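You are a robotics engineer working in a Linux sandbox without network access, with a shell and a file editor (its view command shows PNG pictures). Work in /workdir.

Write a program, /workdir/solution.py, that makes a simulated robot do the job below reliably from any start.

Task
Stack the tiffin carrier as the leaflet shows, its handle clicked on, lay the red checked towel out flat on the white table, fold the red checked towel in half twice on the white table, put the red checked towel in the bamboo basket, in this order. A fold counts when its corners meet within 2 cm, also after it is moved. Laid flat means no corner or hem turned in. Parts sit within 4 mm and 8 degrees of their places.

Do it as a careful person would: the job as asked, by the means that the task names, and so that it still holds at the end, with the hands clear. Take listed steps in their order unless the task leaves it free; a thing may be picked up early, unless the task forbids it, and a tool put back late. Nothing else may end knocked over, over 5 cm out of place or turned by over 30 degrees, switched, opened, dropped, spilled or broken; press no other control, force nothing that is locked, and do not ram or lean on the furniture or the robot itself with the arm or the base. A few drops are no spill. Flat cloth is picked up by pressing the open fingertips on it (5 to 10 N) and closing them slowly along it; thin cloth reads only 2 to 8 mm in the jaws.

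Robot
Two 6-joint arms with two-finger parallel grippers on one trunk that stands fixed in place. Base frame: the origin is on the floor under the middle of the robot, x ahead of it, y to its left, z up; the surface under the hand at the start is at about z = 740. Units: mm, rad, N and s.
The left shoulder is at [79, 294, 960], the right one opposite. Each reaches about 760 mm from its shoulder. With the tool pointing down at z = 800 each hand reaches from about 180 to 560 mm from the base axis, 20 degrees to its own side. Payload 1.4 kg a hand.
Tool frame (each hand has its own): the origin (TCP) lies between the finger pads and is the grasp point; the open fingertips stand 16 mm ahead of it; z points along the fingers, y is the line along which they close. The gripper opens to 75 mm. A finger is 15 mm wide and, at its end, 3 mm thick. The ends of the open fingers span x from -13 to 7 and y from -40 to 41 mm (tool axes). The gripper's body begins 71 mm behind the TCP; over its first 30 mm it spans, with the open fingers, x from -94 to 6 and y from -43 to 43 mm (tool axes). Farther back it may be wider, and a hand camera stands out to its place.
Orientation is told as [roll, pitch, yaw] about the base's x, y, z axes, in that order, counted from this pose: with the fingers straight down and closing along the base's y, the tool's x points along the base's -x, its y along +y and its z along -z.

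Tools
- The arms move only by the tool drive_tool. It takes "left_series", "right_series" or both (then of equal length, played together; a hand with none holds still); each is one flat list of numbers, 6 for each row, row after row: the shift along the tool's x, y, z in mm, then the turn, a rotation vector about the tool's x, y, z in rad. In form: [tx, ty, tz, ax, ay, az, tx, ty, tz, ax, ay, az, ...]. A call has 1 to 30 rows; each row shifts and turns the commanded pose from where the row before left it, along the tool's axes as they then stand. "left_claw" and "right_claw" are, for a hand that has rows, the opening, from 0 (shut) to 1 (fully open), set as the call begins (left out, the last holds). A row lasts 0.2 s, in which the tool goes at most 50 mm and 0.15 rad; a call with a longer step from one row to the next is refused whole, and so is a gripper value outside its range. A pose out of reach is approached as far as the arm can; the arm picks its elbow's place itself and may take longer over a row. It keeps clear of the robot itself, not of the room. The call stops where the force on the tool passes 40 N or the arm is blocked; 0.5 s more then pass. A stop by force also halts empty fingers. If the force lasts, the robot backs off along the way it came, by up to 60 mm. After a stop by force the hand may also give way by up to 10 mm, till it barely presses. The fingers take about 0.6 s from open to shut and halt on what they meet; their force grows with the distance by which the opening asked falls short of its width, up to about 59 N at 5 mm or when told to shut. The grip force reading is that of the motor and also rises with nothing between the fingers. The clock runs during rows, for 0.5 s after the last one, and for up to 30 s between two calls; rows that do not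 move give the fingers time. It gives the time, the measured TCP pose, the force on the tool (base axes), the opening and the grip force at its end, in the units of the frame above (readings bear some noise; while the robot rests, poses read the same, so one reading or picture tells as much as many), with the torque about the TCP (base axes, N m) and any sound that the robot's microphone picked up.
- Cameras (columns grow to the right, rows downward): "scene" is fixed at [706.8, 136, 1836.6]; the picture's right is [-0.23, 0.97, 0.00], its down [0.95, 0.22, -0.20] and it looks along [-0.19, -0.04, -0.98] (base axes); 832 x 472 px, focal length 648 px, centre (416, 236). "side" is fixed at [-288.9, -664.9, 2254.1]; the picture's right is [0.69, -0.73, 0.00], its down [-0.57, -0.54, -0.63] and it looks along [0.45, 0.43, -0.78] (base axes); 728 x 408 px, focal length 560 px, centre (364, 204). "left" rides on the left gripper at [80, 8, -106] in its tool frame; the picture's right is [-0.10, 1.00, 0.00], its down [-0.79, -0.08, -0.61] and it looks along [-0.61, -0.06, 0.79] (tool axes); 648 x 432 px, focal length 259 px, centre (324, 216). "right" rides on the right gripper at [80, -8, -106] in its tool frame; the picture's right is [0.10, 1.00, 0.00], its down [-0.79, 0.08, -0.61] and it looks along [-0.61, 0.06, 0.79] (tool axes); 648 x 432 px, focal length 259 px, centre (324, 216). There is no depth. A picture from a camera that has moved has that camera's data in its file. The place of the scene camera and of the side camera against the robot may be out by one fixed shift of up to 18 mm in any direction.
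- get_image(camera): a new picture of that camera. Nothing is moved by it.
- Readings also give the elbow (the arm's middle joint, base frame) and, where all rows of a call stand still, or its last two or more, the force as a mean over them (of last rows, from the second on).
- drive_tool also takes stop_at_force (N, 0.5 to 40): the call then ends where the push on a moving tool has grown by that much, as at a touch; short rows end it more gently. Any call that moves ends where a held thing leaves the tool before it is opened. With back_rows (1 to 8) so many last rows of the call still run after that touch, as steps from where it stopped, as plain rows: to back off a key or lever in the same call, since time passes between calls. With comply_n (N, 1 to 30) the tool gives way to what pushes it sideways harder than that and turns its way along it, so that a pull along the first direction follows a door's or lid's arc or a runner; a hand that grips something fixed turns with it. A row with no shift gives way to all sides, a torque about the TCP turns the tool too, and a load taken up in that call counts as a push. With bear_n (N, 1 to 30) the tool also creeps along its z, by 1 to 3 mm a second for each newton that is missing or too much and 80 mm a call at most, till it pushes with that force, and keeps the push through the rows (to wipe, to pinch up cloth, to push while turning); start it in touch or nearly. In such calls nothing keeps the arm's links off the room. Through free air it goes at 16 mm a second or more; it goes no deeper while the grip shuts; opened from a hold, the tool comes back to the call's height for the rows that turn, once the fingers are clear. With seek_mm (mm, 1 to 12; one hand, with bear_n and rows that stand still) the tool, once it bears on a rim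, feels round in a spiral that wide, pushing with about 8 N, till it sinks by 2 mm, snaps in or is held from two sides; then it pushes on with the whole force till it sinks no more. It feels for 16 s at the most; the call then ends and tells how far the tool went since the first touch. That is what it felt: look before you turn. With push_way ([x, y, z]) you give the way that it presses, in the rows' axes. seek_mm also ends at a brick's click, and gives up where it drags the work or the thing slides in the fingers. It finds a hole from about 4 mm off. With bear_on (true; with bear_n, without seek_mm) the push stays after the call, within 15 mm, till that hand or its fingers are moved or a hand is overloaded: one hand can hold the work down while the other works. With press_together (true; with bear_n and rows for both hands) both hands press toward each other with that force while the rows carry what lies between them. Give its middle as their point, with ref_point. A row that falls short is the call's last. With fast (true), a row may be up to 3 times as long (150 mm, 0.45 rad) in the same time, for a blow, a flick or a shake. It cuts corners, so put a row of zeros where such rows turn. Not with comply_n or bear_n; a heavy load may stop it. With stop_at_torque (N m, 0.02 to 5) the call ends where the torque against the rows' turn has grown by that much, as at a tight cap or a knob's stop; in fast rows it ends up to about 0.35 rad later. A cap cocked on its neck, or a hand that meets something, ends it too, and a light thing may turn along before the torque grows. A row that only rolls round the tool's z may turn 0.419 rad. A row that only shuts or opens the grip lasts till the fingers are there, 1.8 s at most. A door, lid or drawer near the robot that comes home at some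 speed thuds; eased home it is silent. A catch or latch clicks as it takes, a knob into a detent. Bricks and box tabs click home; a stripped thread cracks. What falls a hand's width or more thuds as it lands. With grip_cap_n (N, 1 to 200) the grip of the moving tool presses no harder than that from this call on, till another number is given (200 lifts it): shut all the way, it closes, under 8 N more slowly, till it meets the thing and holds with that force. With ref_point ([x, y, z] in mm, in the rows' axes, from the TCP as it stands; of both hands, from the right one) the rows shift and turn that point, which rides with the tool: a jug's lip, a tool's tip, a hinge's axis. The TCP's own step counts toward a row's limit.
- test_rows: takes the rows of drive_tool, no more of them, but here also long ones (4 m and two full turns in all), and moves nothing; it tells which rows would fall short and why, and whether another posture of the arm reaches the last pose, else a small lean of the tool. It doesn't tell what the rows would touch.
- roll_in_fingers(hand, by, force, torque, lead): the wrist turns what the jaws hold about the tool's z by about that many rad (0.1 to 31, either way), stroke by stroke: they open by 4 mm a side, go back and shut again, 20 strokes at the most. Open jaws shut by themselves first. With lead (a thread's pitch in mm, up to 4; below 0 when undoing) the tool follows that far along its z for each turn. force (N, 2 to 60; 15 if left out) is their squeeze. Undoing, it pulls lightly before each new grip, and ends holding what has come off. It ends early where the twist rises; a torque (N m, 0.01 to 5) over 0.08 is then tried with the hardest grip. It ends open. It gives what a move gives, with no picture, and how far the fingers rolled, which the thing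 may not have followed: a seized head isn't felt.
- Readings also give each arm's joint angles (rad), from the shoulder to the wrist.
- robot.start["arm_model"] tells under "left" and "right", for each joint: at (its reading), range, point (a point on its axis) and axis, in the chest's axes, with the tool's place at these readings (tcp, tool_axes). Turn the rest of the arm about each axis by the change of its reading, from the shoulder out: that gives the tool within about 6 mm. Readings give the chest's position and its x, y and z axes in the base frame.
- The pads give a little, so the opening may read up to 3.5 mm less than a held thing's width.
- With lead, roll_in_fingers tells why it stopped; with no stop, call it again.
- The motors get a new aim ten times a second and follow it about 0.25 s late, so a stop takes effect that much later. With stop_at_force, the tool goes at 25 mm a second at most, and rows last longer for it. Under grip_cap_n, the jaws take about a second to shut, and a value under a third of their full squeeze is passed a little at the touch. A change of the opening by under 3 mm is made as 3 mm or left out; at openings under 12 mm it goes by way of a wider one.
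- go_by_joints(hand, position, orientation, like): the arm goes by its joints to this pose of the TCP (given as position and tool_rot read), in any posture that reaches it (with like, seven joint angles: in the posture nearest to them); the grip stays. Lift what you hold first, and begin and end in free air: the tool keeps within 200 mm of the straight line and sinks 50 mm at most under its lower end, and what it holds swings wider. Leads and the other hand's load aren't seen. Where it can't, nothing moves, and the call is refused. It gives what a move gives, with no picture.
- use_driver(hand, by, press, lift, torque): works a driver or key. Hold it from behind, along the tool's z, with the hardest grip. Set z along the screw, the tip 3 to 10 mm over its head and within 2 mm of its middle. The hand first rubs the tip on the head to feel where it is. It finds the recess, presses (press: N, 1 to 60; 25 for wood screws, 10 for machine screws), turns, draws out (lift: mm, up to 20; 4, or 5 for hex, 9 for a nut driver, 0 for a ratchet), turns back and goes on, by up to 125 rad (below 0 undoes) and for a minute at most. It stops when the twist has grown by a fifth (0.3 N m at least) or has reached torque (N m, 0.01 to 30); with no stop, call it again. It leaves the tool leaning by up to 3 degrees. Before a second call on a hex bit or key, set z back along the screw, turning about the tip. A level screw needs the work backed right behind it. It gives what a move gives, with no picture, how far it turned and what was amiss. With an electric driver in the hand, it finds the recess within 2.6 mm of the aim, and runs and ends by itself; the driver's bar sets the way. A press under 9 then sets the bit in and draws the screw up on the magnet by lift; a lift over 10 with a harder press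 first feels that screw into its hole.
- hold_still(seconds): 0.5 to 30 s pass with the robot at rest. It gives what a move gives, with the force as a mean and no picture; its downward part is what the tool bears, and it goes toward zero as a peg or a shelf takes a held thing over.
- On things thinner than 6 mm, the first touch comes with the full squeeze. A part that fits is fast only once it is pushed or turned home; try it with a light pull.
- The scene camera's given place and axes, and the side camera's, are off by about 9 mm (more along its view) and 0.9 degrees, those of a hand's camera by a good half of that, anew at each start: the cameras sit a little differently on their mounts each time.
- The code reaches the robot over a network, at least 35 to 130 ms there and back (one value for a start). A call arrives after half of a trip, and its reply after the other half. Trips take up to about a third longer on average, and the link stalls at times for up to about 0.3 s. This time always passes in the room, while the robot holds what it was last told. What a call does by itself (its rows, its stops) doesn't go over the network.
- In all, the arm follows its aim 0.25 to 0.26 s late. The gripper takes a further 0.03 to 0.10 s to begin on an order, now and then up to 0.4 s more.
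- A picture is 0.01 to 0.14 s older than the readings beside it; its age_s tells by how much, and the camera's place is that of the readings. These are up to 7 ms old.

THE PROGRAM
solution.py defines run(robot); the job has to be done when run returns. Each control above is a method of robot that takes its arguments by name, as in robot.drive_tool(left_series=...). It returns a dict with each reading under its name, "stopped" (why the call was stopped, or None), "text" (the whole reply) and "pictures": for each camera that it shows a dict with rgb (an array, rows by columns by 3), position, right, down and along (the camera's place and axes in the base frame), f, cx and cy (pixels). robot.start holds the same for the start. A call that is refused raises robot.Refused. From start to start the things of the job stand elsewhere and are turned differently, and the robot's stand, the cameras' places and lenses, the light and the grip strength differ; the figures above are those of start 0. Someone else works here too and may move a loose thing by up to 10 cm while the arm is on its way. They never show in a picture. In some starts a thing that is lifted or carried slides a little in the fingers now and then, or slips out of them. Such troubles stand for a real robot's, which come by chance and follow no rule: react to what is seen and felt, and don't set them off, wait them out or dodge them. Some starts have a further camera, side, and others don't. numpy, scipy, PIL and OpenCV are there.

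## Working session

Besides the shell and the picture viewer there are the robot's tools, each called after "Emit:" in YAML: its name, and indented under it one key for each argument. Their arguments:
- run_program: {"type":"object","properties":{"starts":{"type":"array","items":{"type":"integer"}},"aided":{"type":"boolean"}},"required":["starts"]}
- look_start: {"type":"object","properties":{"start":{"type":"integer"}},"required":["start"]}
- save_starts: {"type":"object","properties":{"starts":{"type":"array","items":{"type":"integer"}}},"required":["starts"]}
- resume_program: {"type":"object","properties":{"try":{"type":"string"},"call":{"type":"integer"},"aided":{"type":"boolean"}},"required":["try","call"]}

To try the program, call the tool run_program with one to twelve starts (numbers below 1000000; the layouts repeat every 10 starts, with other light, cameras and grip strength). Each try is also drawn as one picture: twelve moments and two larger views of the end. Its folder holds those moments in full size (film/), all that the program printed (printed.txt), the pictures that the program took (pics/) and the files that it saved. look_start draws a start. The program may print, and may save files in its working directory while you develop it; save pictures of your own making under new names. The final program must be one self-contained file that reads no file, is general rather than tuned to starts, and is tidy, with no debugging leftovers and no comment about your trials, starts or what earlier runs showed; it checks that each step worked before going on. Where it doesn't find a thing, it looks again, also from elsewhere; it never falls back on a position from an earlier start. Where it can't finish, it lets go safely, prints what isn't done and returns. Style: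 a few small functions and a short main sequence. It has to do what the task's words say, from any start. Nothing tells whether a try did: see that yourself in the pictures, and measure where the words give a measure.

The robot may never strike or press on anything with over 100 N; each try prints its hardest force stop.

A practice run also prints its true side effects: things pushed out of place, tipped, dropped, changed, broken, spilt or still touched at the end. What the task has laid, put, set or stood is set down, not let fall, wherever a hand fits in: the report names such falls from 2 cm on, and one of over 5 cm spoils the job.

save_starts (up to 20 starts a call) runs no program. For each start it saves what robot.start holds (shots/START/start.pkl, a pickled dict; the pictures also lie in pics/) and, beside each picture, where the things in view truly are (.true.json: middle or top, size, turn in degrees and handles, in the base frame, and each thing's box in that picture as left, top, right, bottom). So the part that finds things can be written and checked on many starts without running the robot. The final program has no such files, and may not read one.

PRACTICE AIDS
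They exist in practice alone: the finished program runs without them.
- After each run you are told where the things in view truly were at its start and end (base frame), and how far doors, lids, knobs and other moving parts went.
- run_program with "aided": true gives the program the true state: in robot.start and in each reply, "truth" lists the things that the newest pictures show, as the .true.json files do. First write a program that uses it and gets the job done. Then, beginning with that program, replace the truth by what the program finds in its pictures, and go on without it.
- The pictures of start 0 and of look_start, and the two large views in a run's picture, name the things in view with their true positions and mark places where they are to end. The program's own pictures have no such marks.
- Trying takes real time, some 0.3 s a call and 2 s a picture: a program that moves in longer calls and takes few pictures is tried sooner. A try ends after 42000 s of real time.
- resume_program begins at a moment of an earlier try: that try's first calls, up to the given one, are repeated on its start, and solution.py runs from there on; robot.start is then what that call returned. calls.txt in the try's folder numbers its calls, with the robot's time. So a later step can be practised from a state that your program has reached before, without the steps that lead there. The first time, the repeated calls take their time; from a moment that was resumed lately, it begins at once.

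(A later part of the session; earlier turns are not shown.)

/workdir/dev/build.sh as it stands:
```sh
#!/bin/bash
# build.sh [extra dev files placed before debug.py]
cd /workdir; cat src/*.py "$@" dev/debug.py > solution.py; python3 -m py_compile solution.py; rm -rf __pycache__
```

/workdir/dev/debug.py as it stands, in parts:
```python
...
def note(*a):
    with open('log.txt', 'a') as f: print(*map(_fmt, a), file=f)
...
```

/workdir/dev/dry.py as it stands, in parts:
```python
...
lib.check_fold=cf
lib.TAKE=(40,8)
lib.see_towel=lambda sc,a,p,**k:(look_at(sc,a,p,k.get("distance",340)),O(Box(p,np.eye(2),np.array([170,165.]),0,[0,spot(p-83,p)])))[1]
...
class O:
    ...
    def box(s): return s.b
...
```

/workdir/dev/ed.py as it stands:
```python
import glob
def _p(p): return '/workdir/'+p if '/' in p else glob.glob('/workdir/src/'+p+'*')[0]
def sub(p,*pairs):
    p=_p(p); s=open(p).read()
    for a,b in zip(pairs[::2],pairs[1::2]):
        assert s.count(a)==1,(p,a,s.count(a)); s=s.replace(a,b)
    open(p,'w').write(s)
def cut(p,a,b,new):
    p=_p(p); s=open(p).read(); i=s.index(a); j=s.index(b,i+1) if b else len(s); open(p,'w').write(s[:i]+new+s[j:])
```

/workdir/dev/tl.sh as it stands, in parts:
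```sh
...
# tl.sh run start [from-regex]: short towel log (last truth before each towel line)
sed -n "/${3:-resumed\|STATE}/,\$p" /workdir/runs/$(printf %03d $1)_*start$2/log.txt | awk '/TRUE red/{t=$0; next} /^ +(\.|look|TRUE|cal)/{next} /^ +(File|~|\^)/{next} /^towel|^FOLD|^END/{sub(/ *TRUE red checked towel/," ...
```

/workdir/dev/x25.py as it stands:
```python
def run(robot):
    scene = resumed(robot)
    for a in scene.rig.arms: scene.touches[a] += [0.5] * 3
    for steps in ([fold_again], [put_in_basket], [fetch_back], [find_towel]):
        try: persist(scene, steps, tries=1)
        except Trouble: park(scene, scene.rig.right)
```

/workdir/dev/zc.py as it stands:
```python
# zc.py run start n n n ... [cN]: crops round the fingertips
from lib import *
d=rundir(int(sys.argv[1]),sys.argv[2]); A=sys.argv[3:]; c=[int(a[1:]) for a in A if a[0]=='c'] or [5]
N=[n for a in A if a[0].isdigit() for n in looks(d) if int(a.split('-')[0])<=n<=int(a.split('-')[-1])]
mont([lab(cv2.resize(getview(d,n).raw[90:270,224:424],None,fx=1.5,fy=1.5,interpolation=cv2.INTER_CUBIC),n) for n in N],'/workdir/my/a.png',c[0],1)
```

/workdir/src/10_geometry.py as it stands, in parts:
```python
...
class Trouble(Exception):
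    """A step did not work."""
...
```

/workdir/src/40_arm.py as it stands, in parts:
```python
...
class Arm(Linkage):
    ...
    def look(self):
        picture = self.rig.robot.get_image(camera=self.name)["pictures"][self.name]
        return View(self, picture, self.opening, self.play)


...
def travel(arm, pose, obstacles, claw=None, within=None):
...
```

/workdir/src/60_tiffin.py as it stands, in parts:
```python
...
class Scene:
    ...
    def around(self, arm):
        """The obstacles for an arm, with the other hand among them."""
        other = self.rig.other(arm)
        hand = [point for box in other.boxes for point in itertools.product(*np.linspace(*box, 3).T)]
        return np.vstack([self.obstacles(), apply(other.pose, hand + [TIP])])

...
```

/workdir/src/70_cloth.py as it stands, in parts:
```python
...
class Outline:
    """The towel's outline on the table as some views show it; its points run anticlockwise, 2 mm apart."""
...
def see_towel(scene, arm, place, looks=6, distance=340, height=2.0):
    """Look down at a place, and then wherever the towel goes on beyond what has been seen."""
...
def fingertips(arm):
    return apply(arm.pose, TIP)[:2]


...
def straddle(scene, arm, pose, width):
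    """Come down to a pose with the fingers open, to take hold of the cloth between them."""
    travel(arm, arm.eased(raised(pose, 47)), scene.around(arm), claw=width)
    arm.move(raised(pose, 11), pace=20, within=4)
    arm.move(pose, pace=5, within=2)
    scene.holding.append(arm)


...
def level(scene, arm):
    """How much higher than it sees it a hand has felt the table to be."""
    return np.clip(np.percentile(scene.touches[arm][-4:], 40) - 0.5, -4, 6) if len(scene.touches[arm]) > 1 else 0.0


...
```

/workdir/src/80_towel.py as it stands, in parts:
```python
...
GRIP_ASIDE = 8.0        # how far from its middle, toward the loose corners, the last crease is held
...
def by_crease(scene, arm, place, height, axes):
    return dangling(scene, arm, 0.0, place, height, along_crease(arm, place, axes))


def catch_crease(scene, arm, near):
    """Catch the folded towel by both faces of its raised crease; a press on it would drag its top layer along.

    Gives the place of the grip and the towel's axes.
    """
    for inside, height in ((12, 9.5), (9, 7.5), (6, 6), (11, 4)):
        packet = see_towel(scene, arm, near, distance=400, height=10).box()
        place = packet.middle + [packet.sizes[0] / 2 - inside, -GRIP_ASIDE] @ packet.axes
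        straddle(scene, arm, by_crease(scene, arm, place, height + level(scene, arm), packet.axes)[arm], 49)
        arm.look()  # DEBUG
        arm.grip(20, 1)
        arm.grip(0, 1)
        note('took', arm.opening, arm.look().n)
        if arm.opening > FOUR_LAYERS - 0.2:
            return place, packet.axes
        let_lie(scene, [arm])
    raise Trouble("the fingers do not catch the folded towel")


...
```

```bash
cd /workdir; grep -v "^   \. \|^   look" runs/069_start65/log.txt | cut -c1-200 | sed 's/      TRUE red checked towel//' | tail -n +28 | head -70
```

```text
 ([[359,0,784],[361,-60,784],[363,-38,776],[356,-7,780]],08,952)
 ([[367,13,784],[361,-54,783],[367,-28,776],[360,2,780]],07,952)
 ([[182,-14,781],[226,-9,779],[220,-6,772],[189,-14,776]],07,950)
 ([[302,-32,747],[314,-33,741],[309,-27,741],[305,-35,741]],0.22,784)
 ([[301,-32,747],[314,-33,741],[308,-27,741],[304,-34,741]],0.24,777)
 ([[302,-32,748],[314,-33,741],[308,-27,741],[304,-34,742]],0.26,759)
LANDED
towel 588,590 ([281.1,-43.6] 0.78) ([279.8,112.7] 0.04) ([448.2,-30.0] 0.03) ([442.0,106.1] 0.00)
 ([[304,-33,748],[314,-33,741],[308,-27,741],[305,-34,742]],0.26,760)
 ([[295,-33,740],[305,-33,733],[301,-27,731],[297,-35,734]],0.26,758)
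 ([[290,-34,732],[303,-33,726],[299,-28,723],[294,-36,726]],0.24,759)
 ([[290,-34,732],[302,-33,726],[299,-28,723],[294,-36,726]],0.24,759)
took 0.00 597
 ([[290,-34,733],[302,-33,727],[299,-28,724],[293,-36,727]],0.25,758)
 ([[290,-34,731],[303,-33,726],[299,-28,722],[294,-36,725]],0.24,757)
towel 601,603 ([432.2,-29.0] 0.05) ([269.0,-48.5] 0.00) ([423.4,105.3] 0.00) ([271.6,94.9] 0.00)
 ([[290,-34,731],[303,-33,725],[299,-28,722],[293,-36,725]],0.24,758)
 ([[290,-34,731],[302,-33,725],[299,-28,722],[293,-36,725]],0.24,758)
 ([[290,-34,732],[302,-33,726],[299,-28,723],[293,-36,726]],0.24,759)
 ([[290,-34,731],[302,-33,725],[299,-28,722],[293,-35,725]],0.24,759)
 ([[290,-34,730],[302,-33,724],[299,-28,721],[293,-35,724]],0.24,758)
 ([[289,-34,712],[308,-33,708],[303,-28,706],[295,-35,707]],0.22,758)
 ([[289,-35,705],[308,-34,704],[304,-29,701],[296,-36,701]],0.21,759)
took 0.00 615
 ([[290,-35,705],[308,-34,703],[304,-29,700],[296,-36,701]],0.21,758)
 ([[295,-32,692],[313,-31,693],[310,-26,690],[301,-32,689]],0.19,758)
 ([[294,-32,692],[313,-31,693],[310,-26,690],[300,-32,689]],0.19,758)
towel 619,621 ([404.3,-33.3] 0.04) ([264.5,-52.5] 0.00) ([400.9,103.0] 0.00) ([289.6,114.1] 0.00)
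 ([[297,-31,690],[315,-31,692],[311,-26,689],[302,-32,687]],0.19,758)
 ([[297,-31,690],[316,-31,692],[310,-25,689],[302,-31,688]],0.18,760)
 ([[296,-31,690],[317,-31,692],[309,-25,689],[301,-31,688]],0.19,760)
took 3.50 628
 ([[291,-31,715],[311,-31,707],[305,-27,707],[295,-32,712]],0.21,766)
 ([[292,-31,712],[311,-32,706],[307,-27,705],[297,-32,709]],0.22,757)
 ([[292,-31,712],[310,-32,706],[306,-27,706],[297,-32,709]],0.22,757)
LANDED
towel 633,635 ([272.4,-39.4] 0.73) ([425.6,-29.3] 0.05) ([301.5,121.3] 0.03) ([418.6,105.8] 0.00)
towel 653,655 ([279.5,-22.0] 0.47) ([422.9,-31.5] 0.08) ([417.4,106.1] 0.00) ([385.4,134.1] 0.00) ([295.5,128.6] 0.00)
FOLD [350.4,47.5] [133.9,161.6] 8 16.86 (80.11 [4.0,3.0])
STATE 655
TROUBLE the towel's corners do not meet (fold_again check_fold)
STEP put_in_basket
basket 0.75 <466.0 584.0 740.0 | y-2.6 p0.0 r0.0>
towel 665,667,669 ([277.5,-22.5] 0.65) ([423.5,-30.1] 0.09) ([272.0,127.8] 0.06) ([416.9,105.7] 0.00) ([384.0,135.3] 0.00)
 ([[292,-32,711],[310,-33,705],[306,-28,705],[297,-32,708]],0.22,757)
 ([[290,-28,710],[307,-29,705],[304,-24,704],[295,-29,707]],0.21,766)
 ([[291,-28,709],[310,-29,704],[305,-24,704],[296,-29,707]],0.21,766)
took 3.00 677
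 ([[319,22,784],[362,24,778],[351,21,776],[330,28,775]],08,945)
 ([[322,24,784],[364,27,777],[357,26,776],[330,30,775]],08,945)
 ([[230,530,789],[256,537,779],[249,537,778],[229,539,778]],07,947)
 ([[230,530,789],[253,534,779],[246,533,779],[226,535,778]],07,947)
basket 0.50 <454.0 590.0 740.0 | y-2.6 p0.0 r0.0>
 ([[221,534,787],[259,541,779],[249,539,778],[229,540,778]],07,947)
 ([[395,503,755],[400,504,745],[399,503,747],[396,503,748]],0.24,767)
 ([[394,503,756],[399,504,745],[398,503,747],[395,503,748]],0.24,764)
 ([[394,503,756],[399,504,745],[398,503,747],[395,503,748]],0.25,762)
towel 688,690,692 ([385.3,497.0] 0.86) ([554.9,504.4] 0.05) ([380.6,662.0] 0.03) ([550.0,644.0] 0.00)
FOLD [466.1,579.7] [168.0,163.8] 12 15.02 (79.41 [0.0,2.0])
STATE 692
basket 0.62 <464.0 584.0 740.0 | y-2.6 p0.0 r0.0>
STEP fetch_back
basket 0.62 <464.0 584.0 740.0 | y-2.6 p0.0 r0.0>
towel 698,700,702 ([385.4,497.0] 0.84) ([557.2,504.9] 0.05) ([380.5,663.1] 0.03) ([551.5,645.9] 0.00)
 ([[395,503,756],[399,504,745],[398,503,747],[395,503,748]],0.26,762)
 ([[395,503,756],[399,504,745],[398,503,747],[395,503,748]],0.25,762)
 ([[408,496,752],[409,496,745],[408,496,747],[407,496,748]],0.2,784)
 ([[408,500,753],[409,497,745],[408,497,747],[406,499,747]],0.21,788)
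gather left <507.9 603.9 768.8 | y34.2 p-17.2 r-0.0> 60 2.40 711
 ([[453,587,979],[577,584,928],[545,586,910],[448,596,977]],0.14,1139)
```

```bash
cd /workdir/dev; grep "^   \. \|^   look" ../runs/069_start65/log.txt | awk '$2>=592 && $2<=597 || $2>=611 && $2<=615 || $2>=624 && $2<=629|| $2>=672 && $2<=677' | cut -c1-110; python3 zc.py 69 65 594 597 612 615 625 628 674 677 c4;  grep -v "^   look" ../runs/069_start65/log.txt | cut -c1-150 | tail -n 22
```

```text
   . 592 r t837 n3 <432.2 35.9 762.0 | y92.4 p0.0 r-3.2> F [0.5,1.0,0.7] op 48.60
   . 593 r t838 n3 <430.9 35.4 747.8 | y92.4 p0.1 r-3.4> F [1.0,0.6,0.2] op 48.60
   look 594 right
   . 595 r t839 n1 <431.8 35.7 746.5 | y92.6 p0.0 r-3.7> F [0.9,1.9,-0.1] op 19.70
   . 596 r t840 n1 <432.8 35.7 747.2 | y92.7 p0.3 r-4.1> F [0.9,0.2,0.9] op 0.00
   look 597 right
   . 611 r t856 n1 <416.2 34.6 747.0 | y92.2 p0.2 r0.1> F [0.0,0.0,-0.4] op 48.60
   look 612 right
   . 613 r t857 n1 <416.2 34.5 748.2 | y92.2 p0.2 r0.1> F [-5.3,-5.6,1.1] op 19.70
   . 614 r t862 n1 <416.0 33.9 747.3 | y92.1 p0.2 r0.2> F [0.2,1.0,0.2] op 0.00
   look 615 right
   . 624 r t874 n3 <393.8 29.9 746.0 | y89.4 p0.3 r0.4> F [-1.5,-1.8,0.4] op 49.10
   look 625 right
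   . 626 r t879 n1 <394.4 30.6 746.5 | y89.4 p0.2 r0.3> F [-1.2,-2.0,-0.3] op 20.20
   . 627 r t881 n1 <395.2 31.5 746.1 | y89.4 p-0.0 r0.1> F [0.8,1.2,0.8] op 3.50
   look 628 right
   . 629 r t882 n4 <415.9 32.2 752.5 | y89.9 p-0.0 r-2.7> F [-2.1,-1.6,0.7] op 3.50
   . 672 l t933 n3 <405.2 40.0 753.3 | y78.0 p0.2 r-0.2> F [-1.8,1.1,1.3] op 48.90
   . 673 l t933 n1 <403.5 41.1 749.6 | y77.8 p0.1 r0.1> F [-1.5,1.3,1.3] op 48.90
   look 674 left
   . 675 l t935 n1 <403.7 40.8 748.8 | y77.8 p0.1 r-0.2> F [0.5,-0.2,0.2] op 20.00
   . 676 l t936 n1 <402.9 41.1 748.6 | y77.8 p0.1 r-0.0> F [-0.3,0.2,-0.3] op 3.00
   look 677 left
      TRUE red checked towel ([[408,496,752],[409,496,745],[408,496,747],[407,496,748]],0.2,784)
   . 710 l t983 n4 <508.6 606.0 753.6 | y34.2 p-17.3 r-0.1> F [4.0,2.6,2.6] op 2.40
      TRUE red checked towel ([[408,500,753],[409,497,745],[408,497,747],[406,499,747]],0.21,788)
gather left <507.9 603.9 768.8 | y34.2 p-17.2 r-0.0> 60 2.40 711
   . 712 l t987 n15 <505.4 606.5 1113.6 | y-12.1 p-40.4 r34.4> F [5.8,3.3,4.2] op 2.40
      TRUE red checked towel ([[453,587,979],[577,584,928],[545,586,910],[448,596,977]],0.14,1139)
   . 713 l t993 n26 <300.0 198.4 1157.3 | y4.1 p-33.1 r-15.5> F [0.5,1.7,0.9] op 2.40
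      TRUE red checked towel ([[245,172,1041],[348,143,981],[326,135,964],[243,180,1035]],0.15,1185)
   . 714 l t998 n21 <437.5 -205.0 1140.8 | y8.1 p-54.8 r-55.9> F [-2.1,1.8,-0.6] op 2.40
      TRUE red checked towel ([[402,-173,1002],[487,-249,976],[469,-247,955],[417,-166,998]],0.12,1174)
   . 715 l t1002 n19 <446.0 63.5 757.7 | y-23.6 p-1.0 r-1.5> F [-5.9,4.4,1.3] op 2.20
      TRUE red checked towel ([[382,137,741],[449,-97,741],[441,-71,741],[431,58,741]],0.22,796)
   . 716 l t1008 n1 <447.1 64.6 756.9 | y-23.5 p-0.9 r-1.4> F [0.4,-0.7,0.3] op 20.20
      TRUE red checked towel ([[382,137,741],[449,-98,741],[441,-71,741],[431,58,741]],0.23,798)
   . 717 l t1010 n6 <445.3 65.3 866.6 | y-23.5 p-0.8 r-1.4> F [-7.5,3.8,-1.0] op 20.20
      TRUE red checked towel ([[382,138,741],[449,-98,741],[441,-71,741],[431,58,741]],0.23,799)
STEP find_towel
   . 718 l t1011 n5 <449.5 63.3 960.5 | y-23.4 p-11.6 r-2.2> F [0.4,0.0,-0.9] op 20.20
   . 719 l t1014 n11 <278.6 397.1 987.1 | y24.2 p0.2 r-0.3> F [3.8,0.5,0.5] op 20.20
   . 720 r t1016 n8 <438.1 -105.4 942.0 | y25.9 p-6.6 r-0.1> F [-5.0,-2.2,-2.7] op 0.00
towel 721 ([442.5,-104.1] 0.17) ([373.3,128.1] 0.05) ([495.1,-99.8] 0.04) ([518.7,56.6] 0.00) ([432.0,130.8] 0.00)
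real 538.29
```

View /workdir/my/a.png

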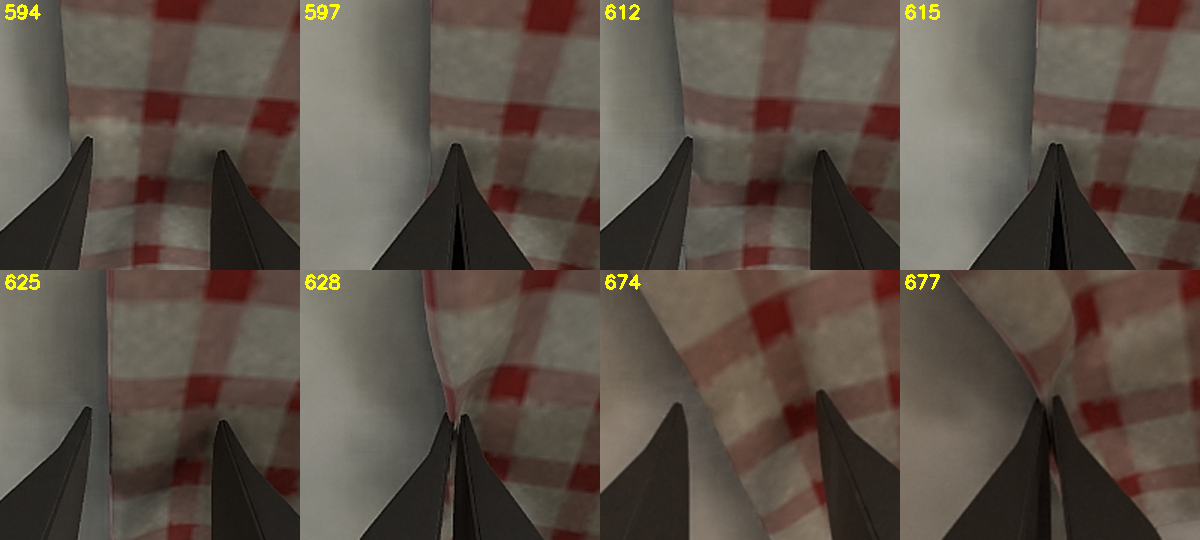

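```bash
cd /workdir/dev; cat > e.py <<'E'
from ed import *
cut('80_towel','def catch_crease(','        arm.look()  # DEBUG','''def find_crease(scene, arm, near):
    """The place on the folded towel's last crease by which it is to be held, and the towel's axes."""
    packet = see_towel(scene, arm, near, distance=400, height=10).box()
    place = packet.middle + [packet.sizes[0] / 2, -GRIP_ASIDE] @ packet.axes
    travel(arm, by_crease(scene, arm, place - 13 * packet.axes[0], 75, packet.axes)[arm], scene.around(arm), claw=0)
    outline = Outline([arm.look()], scene.edge, 10)
    ahead, aside = packet.axes @ (outline.points[~outline.cut_off] - place).T
    crease = ahead[(abs(ahead) < 35) & (abs(aside) < 50)]
    if not len(crease):
        raise Trouble("the towel is not where it was")
    note('crease', np.median(crease), len(crease), np.ptp(crease))
    return place + np.median(crease) * packet.axes[0], packet.axes


def catch_crease(scene, arm, near):
    """Catch the folded towel by both faces of its raised crease; a press on it would drag its top layer along.

    Gives the place of the grip and the towel's axes.
    """
    for inside, height in ((13, 9.5), (10, 7.5), (8, 6), (12, 4)):
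        place, axes = find_crease(scene, arm, near)
        place -= inside * axes[0]
        straddle(scene, arm, by_crease(scene, arm, place, height + level(scene, arm), axes)[arm], 46)
''')
sub('80_towel','''            return place, packet.axes
        let_lie''','''            return place, axes
        let_lie''')
sub('dev/x25.py',', [fetch_back], [find_towel]','')
sub('dev/dry.py',"lib.TAKE=(40,8)","""class OO:
    def __init__(s,*a): s.points=np.array([fingertips(a) for a in scene.rig.arms]); s.cut_off=np.zeros(2,bool)
lib.Outline=OO""")
E
python3 e.py; ./build.sh; python3 dry.py 2>&1 | tail -12 | cut -c1-250; ./build.sh dev/resume.py dev/x25.py
```

```text
20 330.0 [387. 261.] 178 254 375 442 480 513
21 330.0 [420. 300.] 177 252 373 440 478 511
22 330.0 [428. 251.] 178 254 376 443 479 512
13 330.0 [406. 300.] 177 252 373 440 478 510
24 280.0 [370. 300.] 176 251 371 436 473 506
25 330.0 [439. 398.] 177 251 371 438 476 506
16 230.0 [326. 352.] 177 251 369 435 472 505
27 330.0 [398. 264.] 178 254 375 442 478 510
28 330.0 [420. 350.] 177 252 372 439 477 510
29 330.0 [420. 250.] 178 254 375 442 478 510
```

Emit:
resume_program:
  try: "042_start65"
  call: 554
  aided: true

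```text
start 65: the program ran to its end; ended at 932 s after 110 calls; force stops 0; side effects: none; picture: runs/070_start65/film.png
truly, at the start (base frame, mm): tiffin frame middle [416.0, 352.0, 831.0], turned -90.0 degrees; rice tier middle [466.0, 29.0, 766.0], turned 1.0 degrees; rendang tier middle [439.0, 195.0, 766.0], turned 175.0 degrees; green bean tier middle [569.0, 353.0, 766.0], turned -97.0 degrees; tiffin lid middle [642.0, 22.0, 753.0], turned 119.0 degrees; tiffin handle middle [580.0, 185.0, 749.0], turned -99.0 degrees; red checked towel middle [466.0, -245.0, 760.0], its own corners [[522.0, -164.0, 751.0], [500.0, -269.0, 741.0], [382.0, -347.0, 741.0], [472.0, -179.0, 741.0]], 20% lying open; white table top [737.0, 340.0, 740.0], turned -90.0 degrees; towel basket top [479.0, 593.0, 744.0], turned -92.0 degrees
truly, at the end (base frame, mm): tiffin frame middle [416.0, 351.0, 831.0], turned -90.0 degrees; rice tier middle [415.0, 350.0, 770.0], turned 90.0 degrees; rendang tier middle [415.0, 350.0, 816.0], turned -89.0 degrees; green bean tier middle [415.0, 350.0, 862.0], turned -89.0 degrees; tiffin lid middle [417.0, 352.0, 895.0], turned 114.0 degrees; tiffin handle middle [416.0, 351.0, 923.0], turned 91.0 degrees; red checked towel middle [474.0, 584.0, 748.0], its own corners [[391.0, 508.0, 755.0], [401.0, 498.0, 745.0], [396.0, 503.0, 745.0], [390.0, 511.0, 747.0]], 26% lying open; white table top [737.0, 340.0, 740.0], turned -90.0 degrees; towel basket top [479.0, 593.0, 744.0], turned -92.0 degrees; bamboo basket middle [479.0, 593.0, 757.0], turned -92.0 degrees
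```

```bash
cd /workdir; grep -v "^   \. \|^   look" runs/070_start65/log.txt | cut -c1-200 | sed 's/      TRUE red checked towel//' | tail -n +28 | head -70
```

```text
walk 3.50 578
 ([[365,-27,784],[366,-72,788],[367,-49,780],[365,-37,780]],07,955)
 ([[366,-27,784],[365,-70,788],[366,-47,780],[364,-34,780]],07,955)
 ([[214,-9,780],[262,-5,784],[240,-6,775],[227,-8,775]],07,952)
 ([[308,-29,749],[321,-26,741],[315,-20,741],[309,-26,742]],0.22,789)
 ([[308,-29,749],[321,-26,741],[314,-20,741],[308,-26,742]],0.24,782)
 ([[309,-28,750],[321,-26,741],[314,-20,741],[308,-26,743]],0.26,760)
LANDED
towel 586,588 ([288.6,-34.3] 0.82) ([456.5,-26.1] 0.05) ([282.6,122.8] 0.03) ([446.5,112.5] 0.00)
crease 16.36 40 4.44
 ([[309,-28,750],[321,-26,741],[314,-20,741],[308,-26,743]],0.26,758)
 ([[310,-27,750],[321,-26,741],[315,-20,741],[309,-26,742]],0.25,762)
took 3.00 597
 ([[335,-26,751],[345,-25,741],[339,-19,741],[334,-24,742]],0.25,765)
 ([[334,-26,750],[345,-25,741],[338,-19,741],[334,-24,742]],0.25,760)
 ([[334,-26,750],[345,-25,741],[338,-19,741],[334,-24,742]],0.26,759)
LANDED
towel 602,604,606 ([315.3,-33.5] 0.77) ([486.9,-24.2] 0.06) ([309.3,129.0] 0.03) ([473.9,117.7] 0.00)
 ([[334,-26,747],[345,-25,741],[338,-20,741],[334,-24,741]],0.26,759)
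 ([[334,-26,750],[345,-25,741],[338,-19,741],[334,-24,742]],0.26,759)
towel 622,624,626 ([317.4,-32.3] 0.80) ([485.8,-23.4] 0.08) ([310.8,133.5] 0.02) ([478.4,113.2] 0.00)
FOLD [395.4,54.2] [166.6,164.6] 8 19.72 (80.57 [2.0,0.0])
STATE 626
STEP put_in_basket
basket 0.77 <466.0 582.0 740.0 | y-2.6 p0.0 r0.0>
towel 630,632,634 ([317.7,-30.5] 0.82) ([484.8,-21.1] 0.10) ([476.9,113.4] 0.00) ([442.4,140.0] 0.00) ([309.8,135.6] 0.00)
crease 1.03 33 5.54
 ([[334,-26,750],[345,-25,741],[338,-19,741],[334,-24,742]],0.25,759)
 ([[334,-25,750],[345,-25,741],[338,-19,741],[334,-23,743]],0.25,762)
took 3.20 643
 ([[377,36,781],[437,44,778],[413,44,772],[391,43,772]],07,946)
 ([[383,42,780],[439,46,778],[417,48,772],[393,45,771]],07,946)
 ([[210,538,784],[267,545,782],[242,546,776],[223,542,776]],07,950)
 ([[208,541,784],[259,540,781],[238,545,776],[219,543,775]],07,950)
basket 0.52 <454.0 590.0 740.0 | y-2.6 p0.0 r0.0>
 ([[213,541,781],[270,551,779],[246,549,773],[225,546,773]],07,947)
 ([[389,508,754],[400,498,745],[395,503,745],[389,511,747]],0.24,770)
 ([[390,508,754],[401,498,745],[396,503,745],[390,511,747]],0.24,770)
 ([[391,508,755],[401,498,745],[396,503,745],[390,511,747]],0.25,771)
 ([[391,508,755],[401,498,745],[396,503,745],[390,511,747]],0.26,766)
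towel 654,656,658 ([379.6,489.2] 0.70) ([557.5,497.0] 0.10) ([385.1,667.7] 0.01)
FOLD [468.4,578.4] [171.9,167.6] 12 14.75 (80.53 [-4.0,-1.0])
STATE 658
TROUBLE the towel's corners do not meet (put_in_basket check_fold)
real 313.65
```

```bash
cd /workdir/dev; ./build.sh; cp -r ../src ../my/src_0640
```

```text
(no output)
```

Emit:
run_program:
  starts: [98,99,100,101,102,103,104,105,106,107]
  aided: true

```text
start 98: the program ran to its end; ended at 2625 s after 1947 calls; force stops 0; side effects: none; picture: runs/071_start98/film.png
truly, at the start (base frame, mm): tiffin frame middle [420.0, 350.0, 831.0], turned -90.0 degrees; rice tier middle [401.0, 11.0, 766.0], turned 113.0 degrees; rendang tier middle [413.0, 201.0, 766.0], turned 175.0 degrees; green bean tier middle [589.0, 351.0, 766.0], turned -97.0 degrees; tiffin lid middle [613.0, -6.0, 753.0], turned 4.0 degrees; tiffin handle middle [576.0, 161.0, 749.0], turned -82.0 degrees; red checked towel middle [498.0, -240.0, 765.0], its own corners [[575.0, -178.0, 751.0], [527.0, -248.0, 741.0], [424.0, -337.0, 741.0], [532.0, -185.0, 766.0]], 18% lying open; white table top [737.0, 340.0, 740.0], turned -90.0 degrees; towel basket top [479.0, 602.0, 744.0], turned -76.0 degrees; bamboo basket middle [479.0, 602.0, 757.0], turned -76.0 degrees
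truly, at the end (base frame, mm): tiffin frame middle [421.0, 350.0, 831.0], turned -90.0 degrees; rice tier middle [421.0, 350.0, 770.0], turned -90.0 degrees; rendang tier middle [421.0, 351.0, 816.0], turned -90.0 degrees; green bean tier middle [420.0, 351.0, 862.0], turned 89.0 degrees; tiffin lid middle [423.0, 350.0, 895.0], turned -18.0 degrees; tiffin handle middle [421.0, 350.0, 923.0], turned 90.0 degrees; red checked towel middle [470.0, 599.0, 748.0], its own corners [[412.0, 502.0, 746.0], [413.0, 502.0, 748.0], [417.0, 502.0, 752.0], [416.0, 504.0, 745.0]], 26% lying open; white table top [737.0, 340.0, 740.0], turned -90.0 degrees; towel basket top [479.0, 602.0, 744.0], turned -76.0 degrees; bamboo basket middle [479.0, 602.0, 757.0], turned -76.0 degrees

start 99: the program ran to its end; ended at 2804 s after 2092 calls; force stops 0; side effects: none; picture: runs/071_start99/film.png
truly, at the start (base frame, mm): tiffin frame middle [420.0, 250.0, 831.0], turned -90.0 degrees; rice tier middle [441.0, -83.0, 766.0], turned 21.0 degrees; rendang tier middle [404.0, 87.0, 766.0], turned 93.0 degrees; green bean tier middle [560.0, 250.0, 766.0], turned -90.0 degrees; tiffin lid middle [610.0, -94.0, 753.0], turned -95.0 degrees; tiffin handle middle [571.0, 71.0, 749.0], turned -92.0 degrees; red checked towel middle [569.0, -303.0, 762.0], its own corners [[670.0, -248.0, 750.0], [600.0, -325.0, 741.0], [478.0, -380.0, 741.0], [575.0, -252.0, 776.0]], 21% lying open; white table top [737.0, 240.0, 740.0], turned -90.0 degrees; towel basket top [465.0, 463.0, 744.0], turned -88.0 degrees; bamboo basket middle [465.0, 463.0, 757.0], turned -88.0 degrees
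truly, at the end (base frame, mm): tiffin frame middle [419.0, 250.0, 831.0], turned -90.0 degrees; rice tier middle [419.0, 251.0, 770.0], turned -90.0 degrees; rendang tier middle [418.0, 250.0, 816.0], turned -90.0 degrees; green bean tier middle [419.0, 251.0, 862.0], turned -90.0 degrees; tiffin lid middle [421.0, 252.0, 895.0], turned -48.0 degrees; tiffin handle middle [419.0, 250.0, 923.0], turned -90.0 degrees; red checked towel middle [460.0, 457.0, 748.0], its own corners [[386.0, 367.0, 747.0], [382.0, 376.0, 747.0], [395.0, 368.0, 745.0], [392.0, 372.0, 753.0]], 26% lying open; white table top [737.0, 240.0, 740.0], turned -90.0 degrees; towel basket top [465.0, 463.0, 744.0], turned -88.0 degrees; bamboo basket middle [465.0, 463.0, 757.0], turned -88.0 degrees

start 100: the program ran to its end; ended at 1918 s after 1420 calls; force stops 0; side effects: none; picture: runs/071_start100/film.png
truly, at the start (base frame, mm): tiffin frame middle [387.0, 261.0, 831.0], turned 100.0 degrees; rice tier middle [437.0, -59.0, 766.0], turned -166.0 degrees; rendang tier middle [420.0, 98.0, 766.0], turned 180.0 degrees; green bean tier middle [529.0, 249.0, 766.0], turned -93.0 degrees; tiffin lid middle [610.0, -94.0, 753.0], turned -92.0 degrees; tiffin handle middle [571.0, 60.0, 749.0], turned -96.0 degrees; red checked towel middle [499.0, -306.0, 760.0], its own corners [[603.0, -285.0, 746.0], [523.0, -346.0, 741.0], [386.0, -354.0, 741.0], [516.0, -252.0, 784.0]], 20% lying open; white table top [737.0, 240.0, 740.0], turned -90.0 degrees; towel basket top [535.0, 496.0, 744.0], turned -93.0 degrees; bamboo basket middle [535.0, 496.0, 757.0], turned -93.0 degrees
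truly, at the end (base frame, mm): tiffin frame middle [387.0, 261.0, 831.0], turned 99.0 degrees; rice tier middle [387.0, 262.0, 770.0], turned 98.0 degrees; rendang tier middle [388.0, 262.0, 816.0], turned -81.0 degrees; green bean tier middle [388.0, 262.0, 862.0], turned -81.0 degrees; tiffin lid middle [389.0, 260.0, 895.0], turned -39.0 degrees; tiffin handle middle [387.0, 261.0, 923.0], turned 99.0 degrees; red checked towel middle [526.0, 493.0, 748.0], its own corners [[445.0, 416.0, 755.0], [441.0, 420.0, 747.0], [445.0, 410.0, 746.0], [449.0, 411.0, 745.0]], 26% lying open; white table top [737.0, 240.0, 740.0], turned -90.0 degrees; towel basket top [535.0, 496.0, 744.0], turned -93.0 degrees; bamboo basket middle [535.0, 496.0, 757.0], turned -93.0 degrees

start 101: the program ran to its end; ended at 5185 s after 3606 calls; force stops 0; side effects: none; picture: runs/071_start101/film.png
truly, at the start (base frame, mm): tiffin frame middle [420.0, 300.0, 831.0], turned -90.0 degrees; rice tier middle [429.0, -43.0, 766.0], turned -1.0 degrees; rendang tier middle [434.0, 124.0, 766.0], turned 140.0 degrees; green bean tier middle [560.0, 300.0, 766.0], turned -90.0 degrees; tiffin lid middle [602.0, -73.0, 753.0], turned -126.0 degrees; tiffin handle middle [563.0, 105.0, 749.0], turned -87.0 degrees; red checked towel middle [536.0, -263.0, 761.0], its own corners [[626.0, -210.0, 749.0], [569.0, -285.0, 741.0], [440.0, -346.0, 741.0], [552.0, -217.0, 772.0]], 20% lying open; white table top [737.0, 290.0, 740.0], turned -90.0 degrees; towel basket top [497.0, 543.0, 744.0], turned -96.0 degrees
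truly, at the end (base frame, mm): tiffin frame middle [417.0, 301.0, 831.0], turned -90.0 degrees; rice tier middle [416.0, 302.0, 770.0], turned -90.0 degrees; rendang tier middle [415.0, 302.0, 816.0], turned -90.0 degrees; green bean tier middle [416.0, 300.0, 862.0], turned -91.0 degrees; tiffin lid middle [418.0, 301.0, 895.0], turned -126.0 degrees; tiffin handle middle [417.0, 301.0, 923.0], turned -90.0 degrees; red checked towel middle [443.0, 39.0, 744.0], its own corners [[357.0, -40.0, 743.0], [356.0, -35.0, 744.0], [367.0, -39.0, 754.0], [365.0, -39.0, 741.0]], 26% lying open; white table top [737.0, 290.0, 740.0], turned -90.0 degrees; towel basket top [497.0, 543.0, 744.0], turned -96.0 degrees; bamboo basket middle [497.0, 543.0, 757.0], turned -96.0 degrees; leaflet middle [847.0, 238.0, 873.0], turned -94.0 degrees
Stopped: the right hand is blocked. Not done: laying the towel flat, the first fold, the second fold, putting the towel in the basket

start 102: the program ran to its end; ended at 4135 s after 2999 calls; force stops 0; side effects: none; picture: runs/071_start102/film.png
truly, at the start (base frame, mm): tiffin frame middle [428.0, 251.0, 831.0], turned -90.0 degrees; rice tier middle [435.0, -61.0, 766.0], turned -174.0 degrees; rendang tier middle [440.0, 104.0, 766.0], turned 178.0 degrees; green bean tier middle [560.0, 250.0, 766.0], turned -90.0 degrees; tiffin lid middle [587.0, -80.0, 753.0], turned -93.0 degrees; tiffin handle middle [580.0, 66.0, 749.0], turned -93.0 degrees; red checked towel middle [529.0, -257.0, 761.0], its own corners [[620.0, -216.0, 749.0], [563.0, -285.0, 741.0], [431.0, -335.0, 741.0], [567.0, -179.0, 741.0]], 20% lying open; white table top [737.0, 240.0, 740.0], turned -90.0 degrees; towel basket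 top [486.0, 472.0, 744.0], turned -81.0 degrees; bamboo basket middle [486.0, 472.0, 757.0], turned -81.0 degrees
truly, at the end (base frame, mm): tiffin frame middle [429.0, 251.0, 831.0], turned -90.0 degrees; rice tier middle [429.0, 252.0, 770.0], turned 90.0 degrees; rendang tier middle [430.0, 250.0, 816.0], turned -90.0 degrees; green bean tier middle [430.0, 251.0, 862.0], turned -90.0 degrees; tiffin lid middle [430.0, 253.0, 895.0], turned 40.0 degrees; tiffin handle middle [429.0, 251.0, 923.0], turned 90.0 degrees; red checked towel middle [472.0, -255.0, 752.0], its own corners [[397.0, -252.0, 741.0], [457.0, -334.0, 768.0], [491.0, -124.0, 755.0], [441.0, -148.0, 741.0]], 28% lying open; white table top [737.0, 240.0, 740.0], turned -90.0 degrees; towel basket top [486.0, 472.0, 744.0], turned -81.0 degrees; bamboo basket middle [486.0, 472.0, 757.0], turned -81.0 degrees
Stopped: the towel has slipped out. Not done: laying the towel flat, the first fold, the second fold, putting the towel in the basket

start 103: the program ran to its end; ended at 1394 s after 1027 calls; force stops 0; side effects: none; picture: runs/071_start103/film.png
truly, at the start (base frame, mm): tiffin frame middle [406.0, 300.0, 831.0], turned -87.0 degrees; rice tier middle [465.0, -51.0, 766.0], turned -87.0 degrees; rendang tier middle [434.0, 122.0, 766.0], turned 172.0 degrees; green bean tier middle [560.0, 300.0, 766.0], turned -90.0 degrees; tiffin lid middle [612.0, -50.0, 753.0], turned -156.0 degrees; tiffin handle middle [560.0, 119.0, 749.0], turned -102.0 degrees; red checked towel middle [473.0, -262.0, 759.0], its own corners [[576.0, -227.0, 747.0], [503.0, -283.0, 741.0], [353.0, -303.0, 741.0], [509.0, -189.0, 752.0]], 23% lying open; white table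 top [737.0, 290.0, 740.0], turned -90.0 degrees; towel basket top [479.0, 548.0, 744.0], turned -77.0 degrees; bamboo basket middle [479.0, 548.0, 757.0], turned -77.0 degrees
truly, at the end (base frame, mm): tiffin frame middle [406.0, 300.0, 831.0], turned -87.0 degrees; rice tier middle [407.0, 300.0, 770.0], turned 93.0 degrees; rendang tier middle [406.0, 299.0, 816.0], turned -87.0 degrees; green bean tier middle [406.0, 299.0, 862.0], turned -86.0 degrees; tiffin lid middle [407.0, 301.0, 895.0], turned -148.0 degrees; tiffin handle middle [406.0, 300.0, 923.0], turned -87.0 degrees; red checked towel middle [471.0, 547.0, 748.0], its own corners [[413.0, 450.0, 754.0], [409.0, 452.0, 750.0], [415.0, 447.0, 750.0], [416.0, 452.0, 747.0]], 26% lying open; white table top [737.0, 290.0, 740.0], turned -90.0 degrees; towel basket top [480.0, 549.0, 744.0], turned -77.0 degrees; bamboo basket middle [480.0, 549.0, 757.0], turned -77.0 degrees

start 104: the program ran to its end; ended at 2886 s after 2086 calls; force stops 0; side effects: none; picture: runs/071_start104/film.png
truly, at the start (base frame, mm): tiffin frame middle [370.0, 300.0, 831.0], turned -90.0 degrees; rice tier middle [385.0, -10.0, 766.0], turned -180.0 degrees; rendang tier middle [396.0, 132.0, 766.0], turned 3.0 degrees; green bean tier middle [536.0, 322.0, 766.0], turned 177.0 degrees; tiffin lid middle [546.0, -28.0, 753.0], turned 178.0 degrees; tiffin handle middle [515.0, 167.0, 749.0], turned -86.0 degrees; red checked towel middle [442.0, -256.0, 762.0], its own corners [[532.0, -211.0, 754.0], [478.0, -286.0, 741.0], [331.0, -327.0, 741.0], [457.0, -193.0, 746.0]], 20% lying open; white table top [687.0, 290.0, 740.0], turned -90.0 degrees; towel basket top [441.0, 542.0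, 744.0], turned -107.0 degrees; bamboo basket middle [441.0, 542.0, 757.0], turned -107.0 degrees
truly, at the end (base frame, mm): tiffin frame middle [368.0, 300.0, 831.0], turned -89.0 degrees; rice tier middle [367.0, 300.0, 770.0], turned -89.0 degrees; rendang tier middle [367.0, 301.0, 816.0], turned 91.0 degrees; green bean tier middle [368.0, 302.0, 862.0], turned -89.0 degrees; tiffin lid middle [369.0, 302.0, 895.0], turned 147.0 degrees; tiffin handle middle [368.0, 300.0, 923.0], turned -89.0 degrees; red checked towel middle [402.0, -154.0, 746.0], its own corners [[408.0, -329.0, 765.0], [529.0, -108.0, 741.0], [281.0, 17.0, 741.0], [358.0, -84.0, 747.0]], 47% lying open; white table top [687.0, 290.0, 740.0], turned -90.0 degrees; towel basket top [441.0, 542.0, 744.0], turned -107.0 degrees; bamboo basket middle [441.0, 542.0, 757.0], turned -107.0 degrees
Stopped: the towel is not where it was. Not done: laying the towel flat, the first fold, the second fold, putting the towel in the basket

start 105: the program ran to its end; ended at 991 s after 774 calls; force stops 0; side effects: none; picture: runs/071_start105/film.png
truly, at the start (base frame, mm): tiffin frame middle [416.0, 352.0, 831.0], turned -90.0 degrees; rice tier middle [466.0, 29.0, 766.0], turned 1.0 degrees; rendang tier middle [439.0, 195.0, 766.0], turned 175.0 degrees; green bean tier middle [569.0, 353.0, 766.0], turned -97.0 degrees; tiffin lid middle [642.0, 22.0, 753.0], turned 119.0 degrees; tiffin handle middle [580.0, 185.0, 749.0], turned -99.0 degrees; red checked towel middle [466.0, -245.0, 760.0], its own corners [[522.0, -164.0, 751.0], [500.0, -269.0, 741.0], [382.0, -347.0, 741.0], [472.0, -179.0, 741.0]], 20% lying open; white table top [737.0, 340.0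, 740.0], turned -90.0 degrees; towel basket top [479.0, 593.0, 744.0], turned -92.0 degrees; bamboo basket middle [479.0, 593.0, 757.0], turned -92.0 degrees
truly, at the end (base frame, mm): tiffin frame middle [414.0, 352.0, 831.0], turned -90.0 degrees; rice tier middle [413.0, 353.0, 770.0], turned -90.0 degrees; rendang tier middle [413.0, 351.0, 816.0], turned -90.0 degrees; green bean tier middle [413.0, 352.0, 862.0], turned -91.0 degrees; tiffin lid middle [415.0, 353.0, 895.0], turned 121.0 degrees; tiffin handle middle [414.0, 352.0, 923.0], turned 89.0 degrees; red checked towel middle [467.0, 584.0, 748.0], its own corners [[387.0, 499.0, 749.0], [389.0, 504.0, 755.0], [397.0, 501.0, 745.0], [387.0, 504.0, 747.0]], 27% lying open; white table top [737.0, 340.0, 740.0], turned -90.0 degrees; towel basket top [479.0, 593.0, 744.0], turned -92.0 degrees; bamboo basket middle [479.0, 593.0, 757.0], turned -92.0 degrees

start 106: the program ran to its end; ended at 3405 s after 2265 calls; force stops 0; side effects: none; picture: runs/071_start106/film.png
truly, at the start (base frame, mm): tiffin frame middle [326.0, 352.0, 831.0], turned -95.0 degrees; rice tier middle [339.0, 7.0, 766.0], turned -149.0 degrees; rendang tier middle [348.0, 190.0, 766.0], turned -176.0 degrees; green bean tier middle [486.0, 340.0, 766.0], turned 1.0 degrees; tiffin lid middle [500.0, 25.0, 753.0], turned -90.0 degrees; tiffin handle middle [475.0, 195.0, 749.0], turned -85.0 degrees; red checked towel middle [387.0, -244.0, 758.0], its own corners [[505.0, -234.0, 748.0], [433.0, -285.0, 741.0], [258.0, -280.0, 741.0], [367.0, -119.0, 741.0]], 27% lying open; white table top [637.0, 340.0, 740.0], turned -90.0 degrees; towel basket top [391.0, 596.0, 744.0], turned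 -109.0 degrees; bamboo basket middle [391.0, 596.0, 757.0], turned -109.0 degrees
truly, at the end (base frame, mm): tiffin frame middle [326.0, 352.0, 831.0], turned -96.0 degrees; rice tier middle [325.0, 351.0, 770.0], turned -96.0 degrees; rendang tier middle [325.0, 351.0, 816.0], turned -95.0 degrees; green bean tier middle [325.0, 351.0, 862.0], turned 84.0 degrees; tiffin lid middle [326.0, 353.0, 895.0], turned -100.0 degrees; tiffin handle middle [326.0, 352.0, 923.0], turned 85.0 degrees; red checked towel middle [363.0, -121.0, 752.0], its own corners [[359.0, -196.0, 741.0], [389.0, -77.0, 741.0], [383.0, 74.0, 769.0], [412.0, -190.0, 749.0]], 35% lying open; white table top [637.0, 340.0, 740.0], turned -90.0 degrees; towel basket top [391.0, 596.0, 744.0], turned -109.0 degrees
Stopped: stopped in row 10 (right hand): the held thing left the tool; the commanded pose is now the measured one. Not done: laying the towel flat, the first fold, the second fold, putting the towel in the basket

start 107: the program ran to its end; ended at 1274 s after 887 calls; force stops 0; side effects: none; picture: runs/071_start107/film.png
truly, at the start (base frame, mm): tiffin frame middle [398.0, 264.0, 831.0], turned 178.0 degrees; rice tier middle [411.0, -41.0, 766.0], turned -170.0 degrees; rendang tier middle [420.0, 107.0, 766.0], turned -171.0 degrees; green bean tier middle [573.0, 303.0, 766.0], turned -81.0 degrees; tiffin lid middle [587.0, -45.0, 753.0], turned -84.0 degrees; tiffin handle middle [572.0, 103.0, 749.0], turned -108.0 degrees; red checked towel middle [567.0, -236.0, 762.0], its own corners [[655.0, -186.0, 747.0], [591.0, -258.0, 741.0], [456.0, -296.0, 741.0], [591.0, -181.0, 769.0]], 20% lying open; white table top [737.0, 290.0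, 740.0], turned -90.0 degrees; towel basket top [452.0, 534.0, 744.0], turned -92.0 degrees; bamboo basket middle [452.0, 534.0, 757.0], turned -92.0 degrees
truly, at the end (base frame, mm): tiffin frame middle [398.0, 263.0, 831.0], turned 179.0 degrees; rice tier middle [397.0, 262.0, 770.0], turned 179.0 degrees; rendang tier middle [399.0, 262.0, 816.0], turned 178.0 degrees; green bean tier middle [399.0, 263.0, 862.0], turned -2.0 degrees; tiffin lid middle [400.0, 264.0, 895.0], turned -54.0 degrees; tiffin handle middle [398.0, 263.0, 923.0], turned 178.0 degrees; red checked towel middle [449.0, 525.0, 748.0], its own corners [[371.0, 441.0, 746.0], [373.0, 442.0, 745.0], [372.0, 441.0, 752.0], [365.0, 451.0, 749.0]], 26% lying open; white table top [737.0, 290.0, 740.0], turned -90.0 degrees; towel basket top [452.0, 534.0, 744.0], turned -92.0 degrees; bamboo basket middle [452.0, 534.0, 757.0], turned -92.0 degrees
```

```bash
cd /workdir/dev; python3 f7.py 71 98 99 100 101 102 103 104 105 106 107 | sed 's/ e0.0//g' | cut -c1-260; grep -h "^real" ../runs/071*/log.txt | tr '\n' ' '
```

```text
98 
 @541 -3,0 -2,3 172,335 s4 c78 a0,-1 t3.0 | F2 D41 (40,18,1) 172,169 s9 c80 a-2,0 t4.2 | B D44 (43,20,1) 184,170 s5 c73 a-1,1 X 
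 @1006 24,11 -5,-12 175,341 s9 c71 a1,3 X 
 @1326 0,-1 -2,0 168,336 s5 c78 a0,1 t3.0 | F2 D48 (48,6,6) 182,167 s3 c80 a0,-1 X 
 @1832 -6,1 0,2 168,334 s7 c80 a0,0 t2.7 | F2 D15 (14,8,8) 171,167 s4 c81 a3,1 t3.0 | B D7 (5,2,7) 164,162 s4 c73 a3,1
99 !stack:rice tier does not go onto t 
 @894 -7,-2 -2,-1 168,334 s6 c79 a1,0 t3.4 | F2 D58 (45,44,1) 178,176 s16 c54 a15,15 X !lay_f:towel is out of left han 
 @1611 -6,-6 -2,-7 172,336 s5 c78 a0,1 t2.7 | F2 D67 (19,64,11) 167,169 s4 c0 a-1,0 X 
 @1980 -2,-7 -1,-2 167,334 s6 c80 a0,1 t2.7 | F2 D20 (18,9,6) 168,165 s7 c81 a2,3 t3.0 | B D15 (13,9,8) 170,164 s5 c81 a3,4
100 
 @617 -7,-1 1,2 169,334 s6 c81 a1,-1 !fold_:fingers do not catch both la 
 @1290 -11,-3 0,2 168,334 s9 c80 a1,0 t2.9 | F2 D17 (14,11,8) 171,164 s18 c81 a2,1 t2.3 t3.0 | B D12 (8,10,10) 169,165 s16 c81 a2,2
101 !lay_f:stopped in row 5 (left hand): th 
 @1007 -2,2 -2,4 166,336 s5 c79 a0,-1 t3.2 | F2 D18 (17,6,7) 171,168 s5 c77 a7,6 X !lay_f:a hand has not got to its place  
 @1660 -8,-1 3,2 169,331 s7 c78 a1,-3 t3.4 | F2 D60 (17,60,6) 171,158 s10 c73 a4,-1 X 
 @2976 -9,-4 -1,2 169,334 s7 c78 a1,0 t3.0 | F2 D27 (21,15,12) 172,165 s6 c79 a4,5 X 
 @3499 -6,-4 0,6 169,335 s8 c79 a0,-2 t0.0 t0.0 t0.0 !fold_:right hand is blocked (fold_
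102 !stack:stopped in row 1 (left hand): th 
 @763 -4,0 0,-1 169,336 s3 c79 a0,0 t3.5 | F2 D43 (40,20,5) 173,171 s10 c62 a15,15 X 
 @1183 -1,-5 -2,-2 167,334 s3 c81 a0,1 t2.9 | F2 D76 (72,27,19) 195,164 s13 c-9 a-4,11 X 
 @1646 -2,2 0,7 169,334 s5 c79 a1,-1 t3.2 | F2 D16 (15,6,6) 169,165 s5 c79 a4,4 t2.9 | B D101 (44,91,1) 171,146 s15 c76 a10,6 X 
 @2281 -4,-8 -4,-5 171,334 s5 c76 a0,1 t1.9 t2.2 t2.2 t1.9 !fold_:fingers do not catch fol 
 @2808 -5,-5 -7,1 172,335 s7 c78 a0,0 t3.8 | F2 D32 (31,7,13) 166,164 s7 c66 a12,5 X !lay_f:towel has slipped out (lay_f
103 !stack:stopped in row 5 (left hand): th !lay_f:towel is not where it was (l 
 @845 -1,1 -4,3 165,340 s6 c73 a1,-1 t3.4 | F2 D13 (13,6,6) 171,165 s21 c80 a2,1 t0.0 t2.2 t2.2 t3.4 | B D7 (7,5,7) 167,163 s14 c79 a3,4
104 
 @557 -6,-1 0,3 163,335 s5 c79 a1,-1 !fold_:a hand has not got to its place  
 @1022 6,2 -2,5 165,336 s6 c74 a-1,-1 !fold_:a hand has not got to its place  
 @1489 -4,2 -1,3 166,335 s5 c76 a0,-1 !fold_:a hand has not got to its place  
 @1830 -7,-1 0,3 164,335 s4 c79 a1,-1 !fold_:a hand has not got to its place  !lay_f:a hand has not got to its place  !lay_f:towel is not where it was (l
105 
 @657 -2,-1 -2,1 173,334 s7 c78 a-2,0 t3.1 | F2 D17 (17,2,8) 168,167 s3 c80 a2,0 t3.1 | B D13 (10,5,10) 169,165 s9 c78 a1,0
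106 !stack:stopped in row 5 (left hand): th 
 @585 -1,0 -7,2 169,335 s4 c78 a0,0 !fold_:a hand has not got to its place  
 @938 -4,0 -1,1 164,335 s5 c78 a0,0 !fold_:a hand has not got to its place  
 @1436 0,0 -4,0 169,332 s6 c79 a-1,0 !fold_:a hand has not got to its place  !lay_f:a hand has not got to its place  
 @1858 -2,2 -7,3 165,336 s4 c78 a1,-2 !fold_:a hand has not got to its place  !lay_f:stopped in row 10 (right hand): 
107 !stack:fingers did not close on the !stack:stopped in row 5 (left hand): th 
 @775 -14,-4 -1,0 170,333 s6 c77 a1,-1 t3.0 | F2 D13 (12,9,6) 169,167 s3 c78 a0,1 t3.6 | B D12 (8,10,7) 170,168 s5 c77 a0,3
real 3852.95 real 11115.26 real 8344.75 real 2726.03 real 5955.48 real 1850.86 real 7436.06 real 2386.88 real 5156.87 real 5433.01 
```

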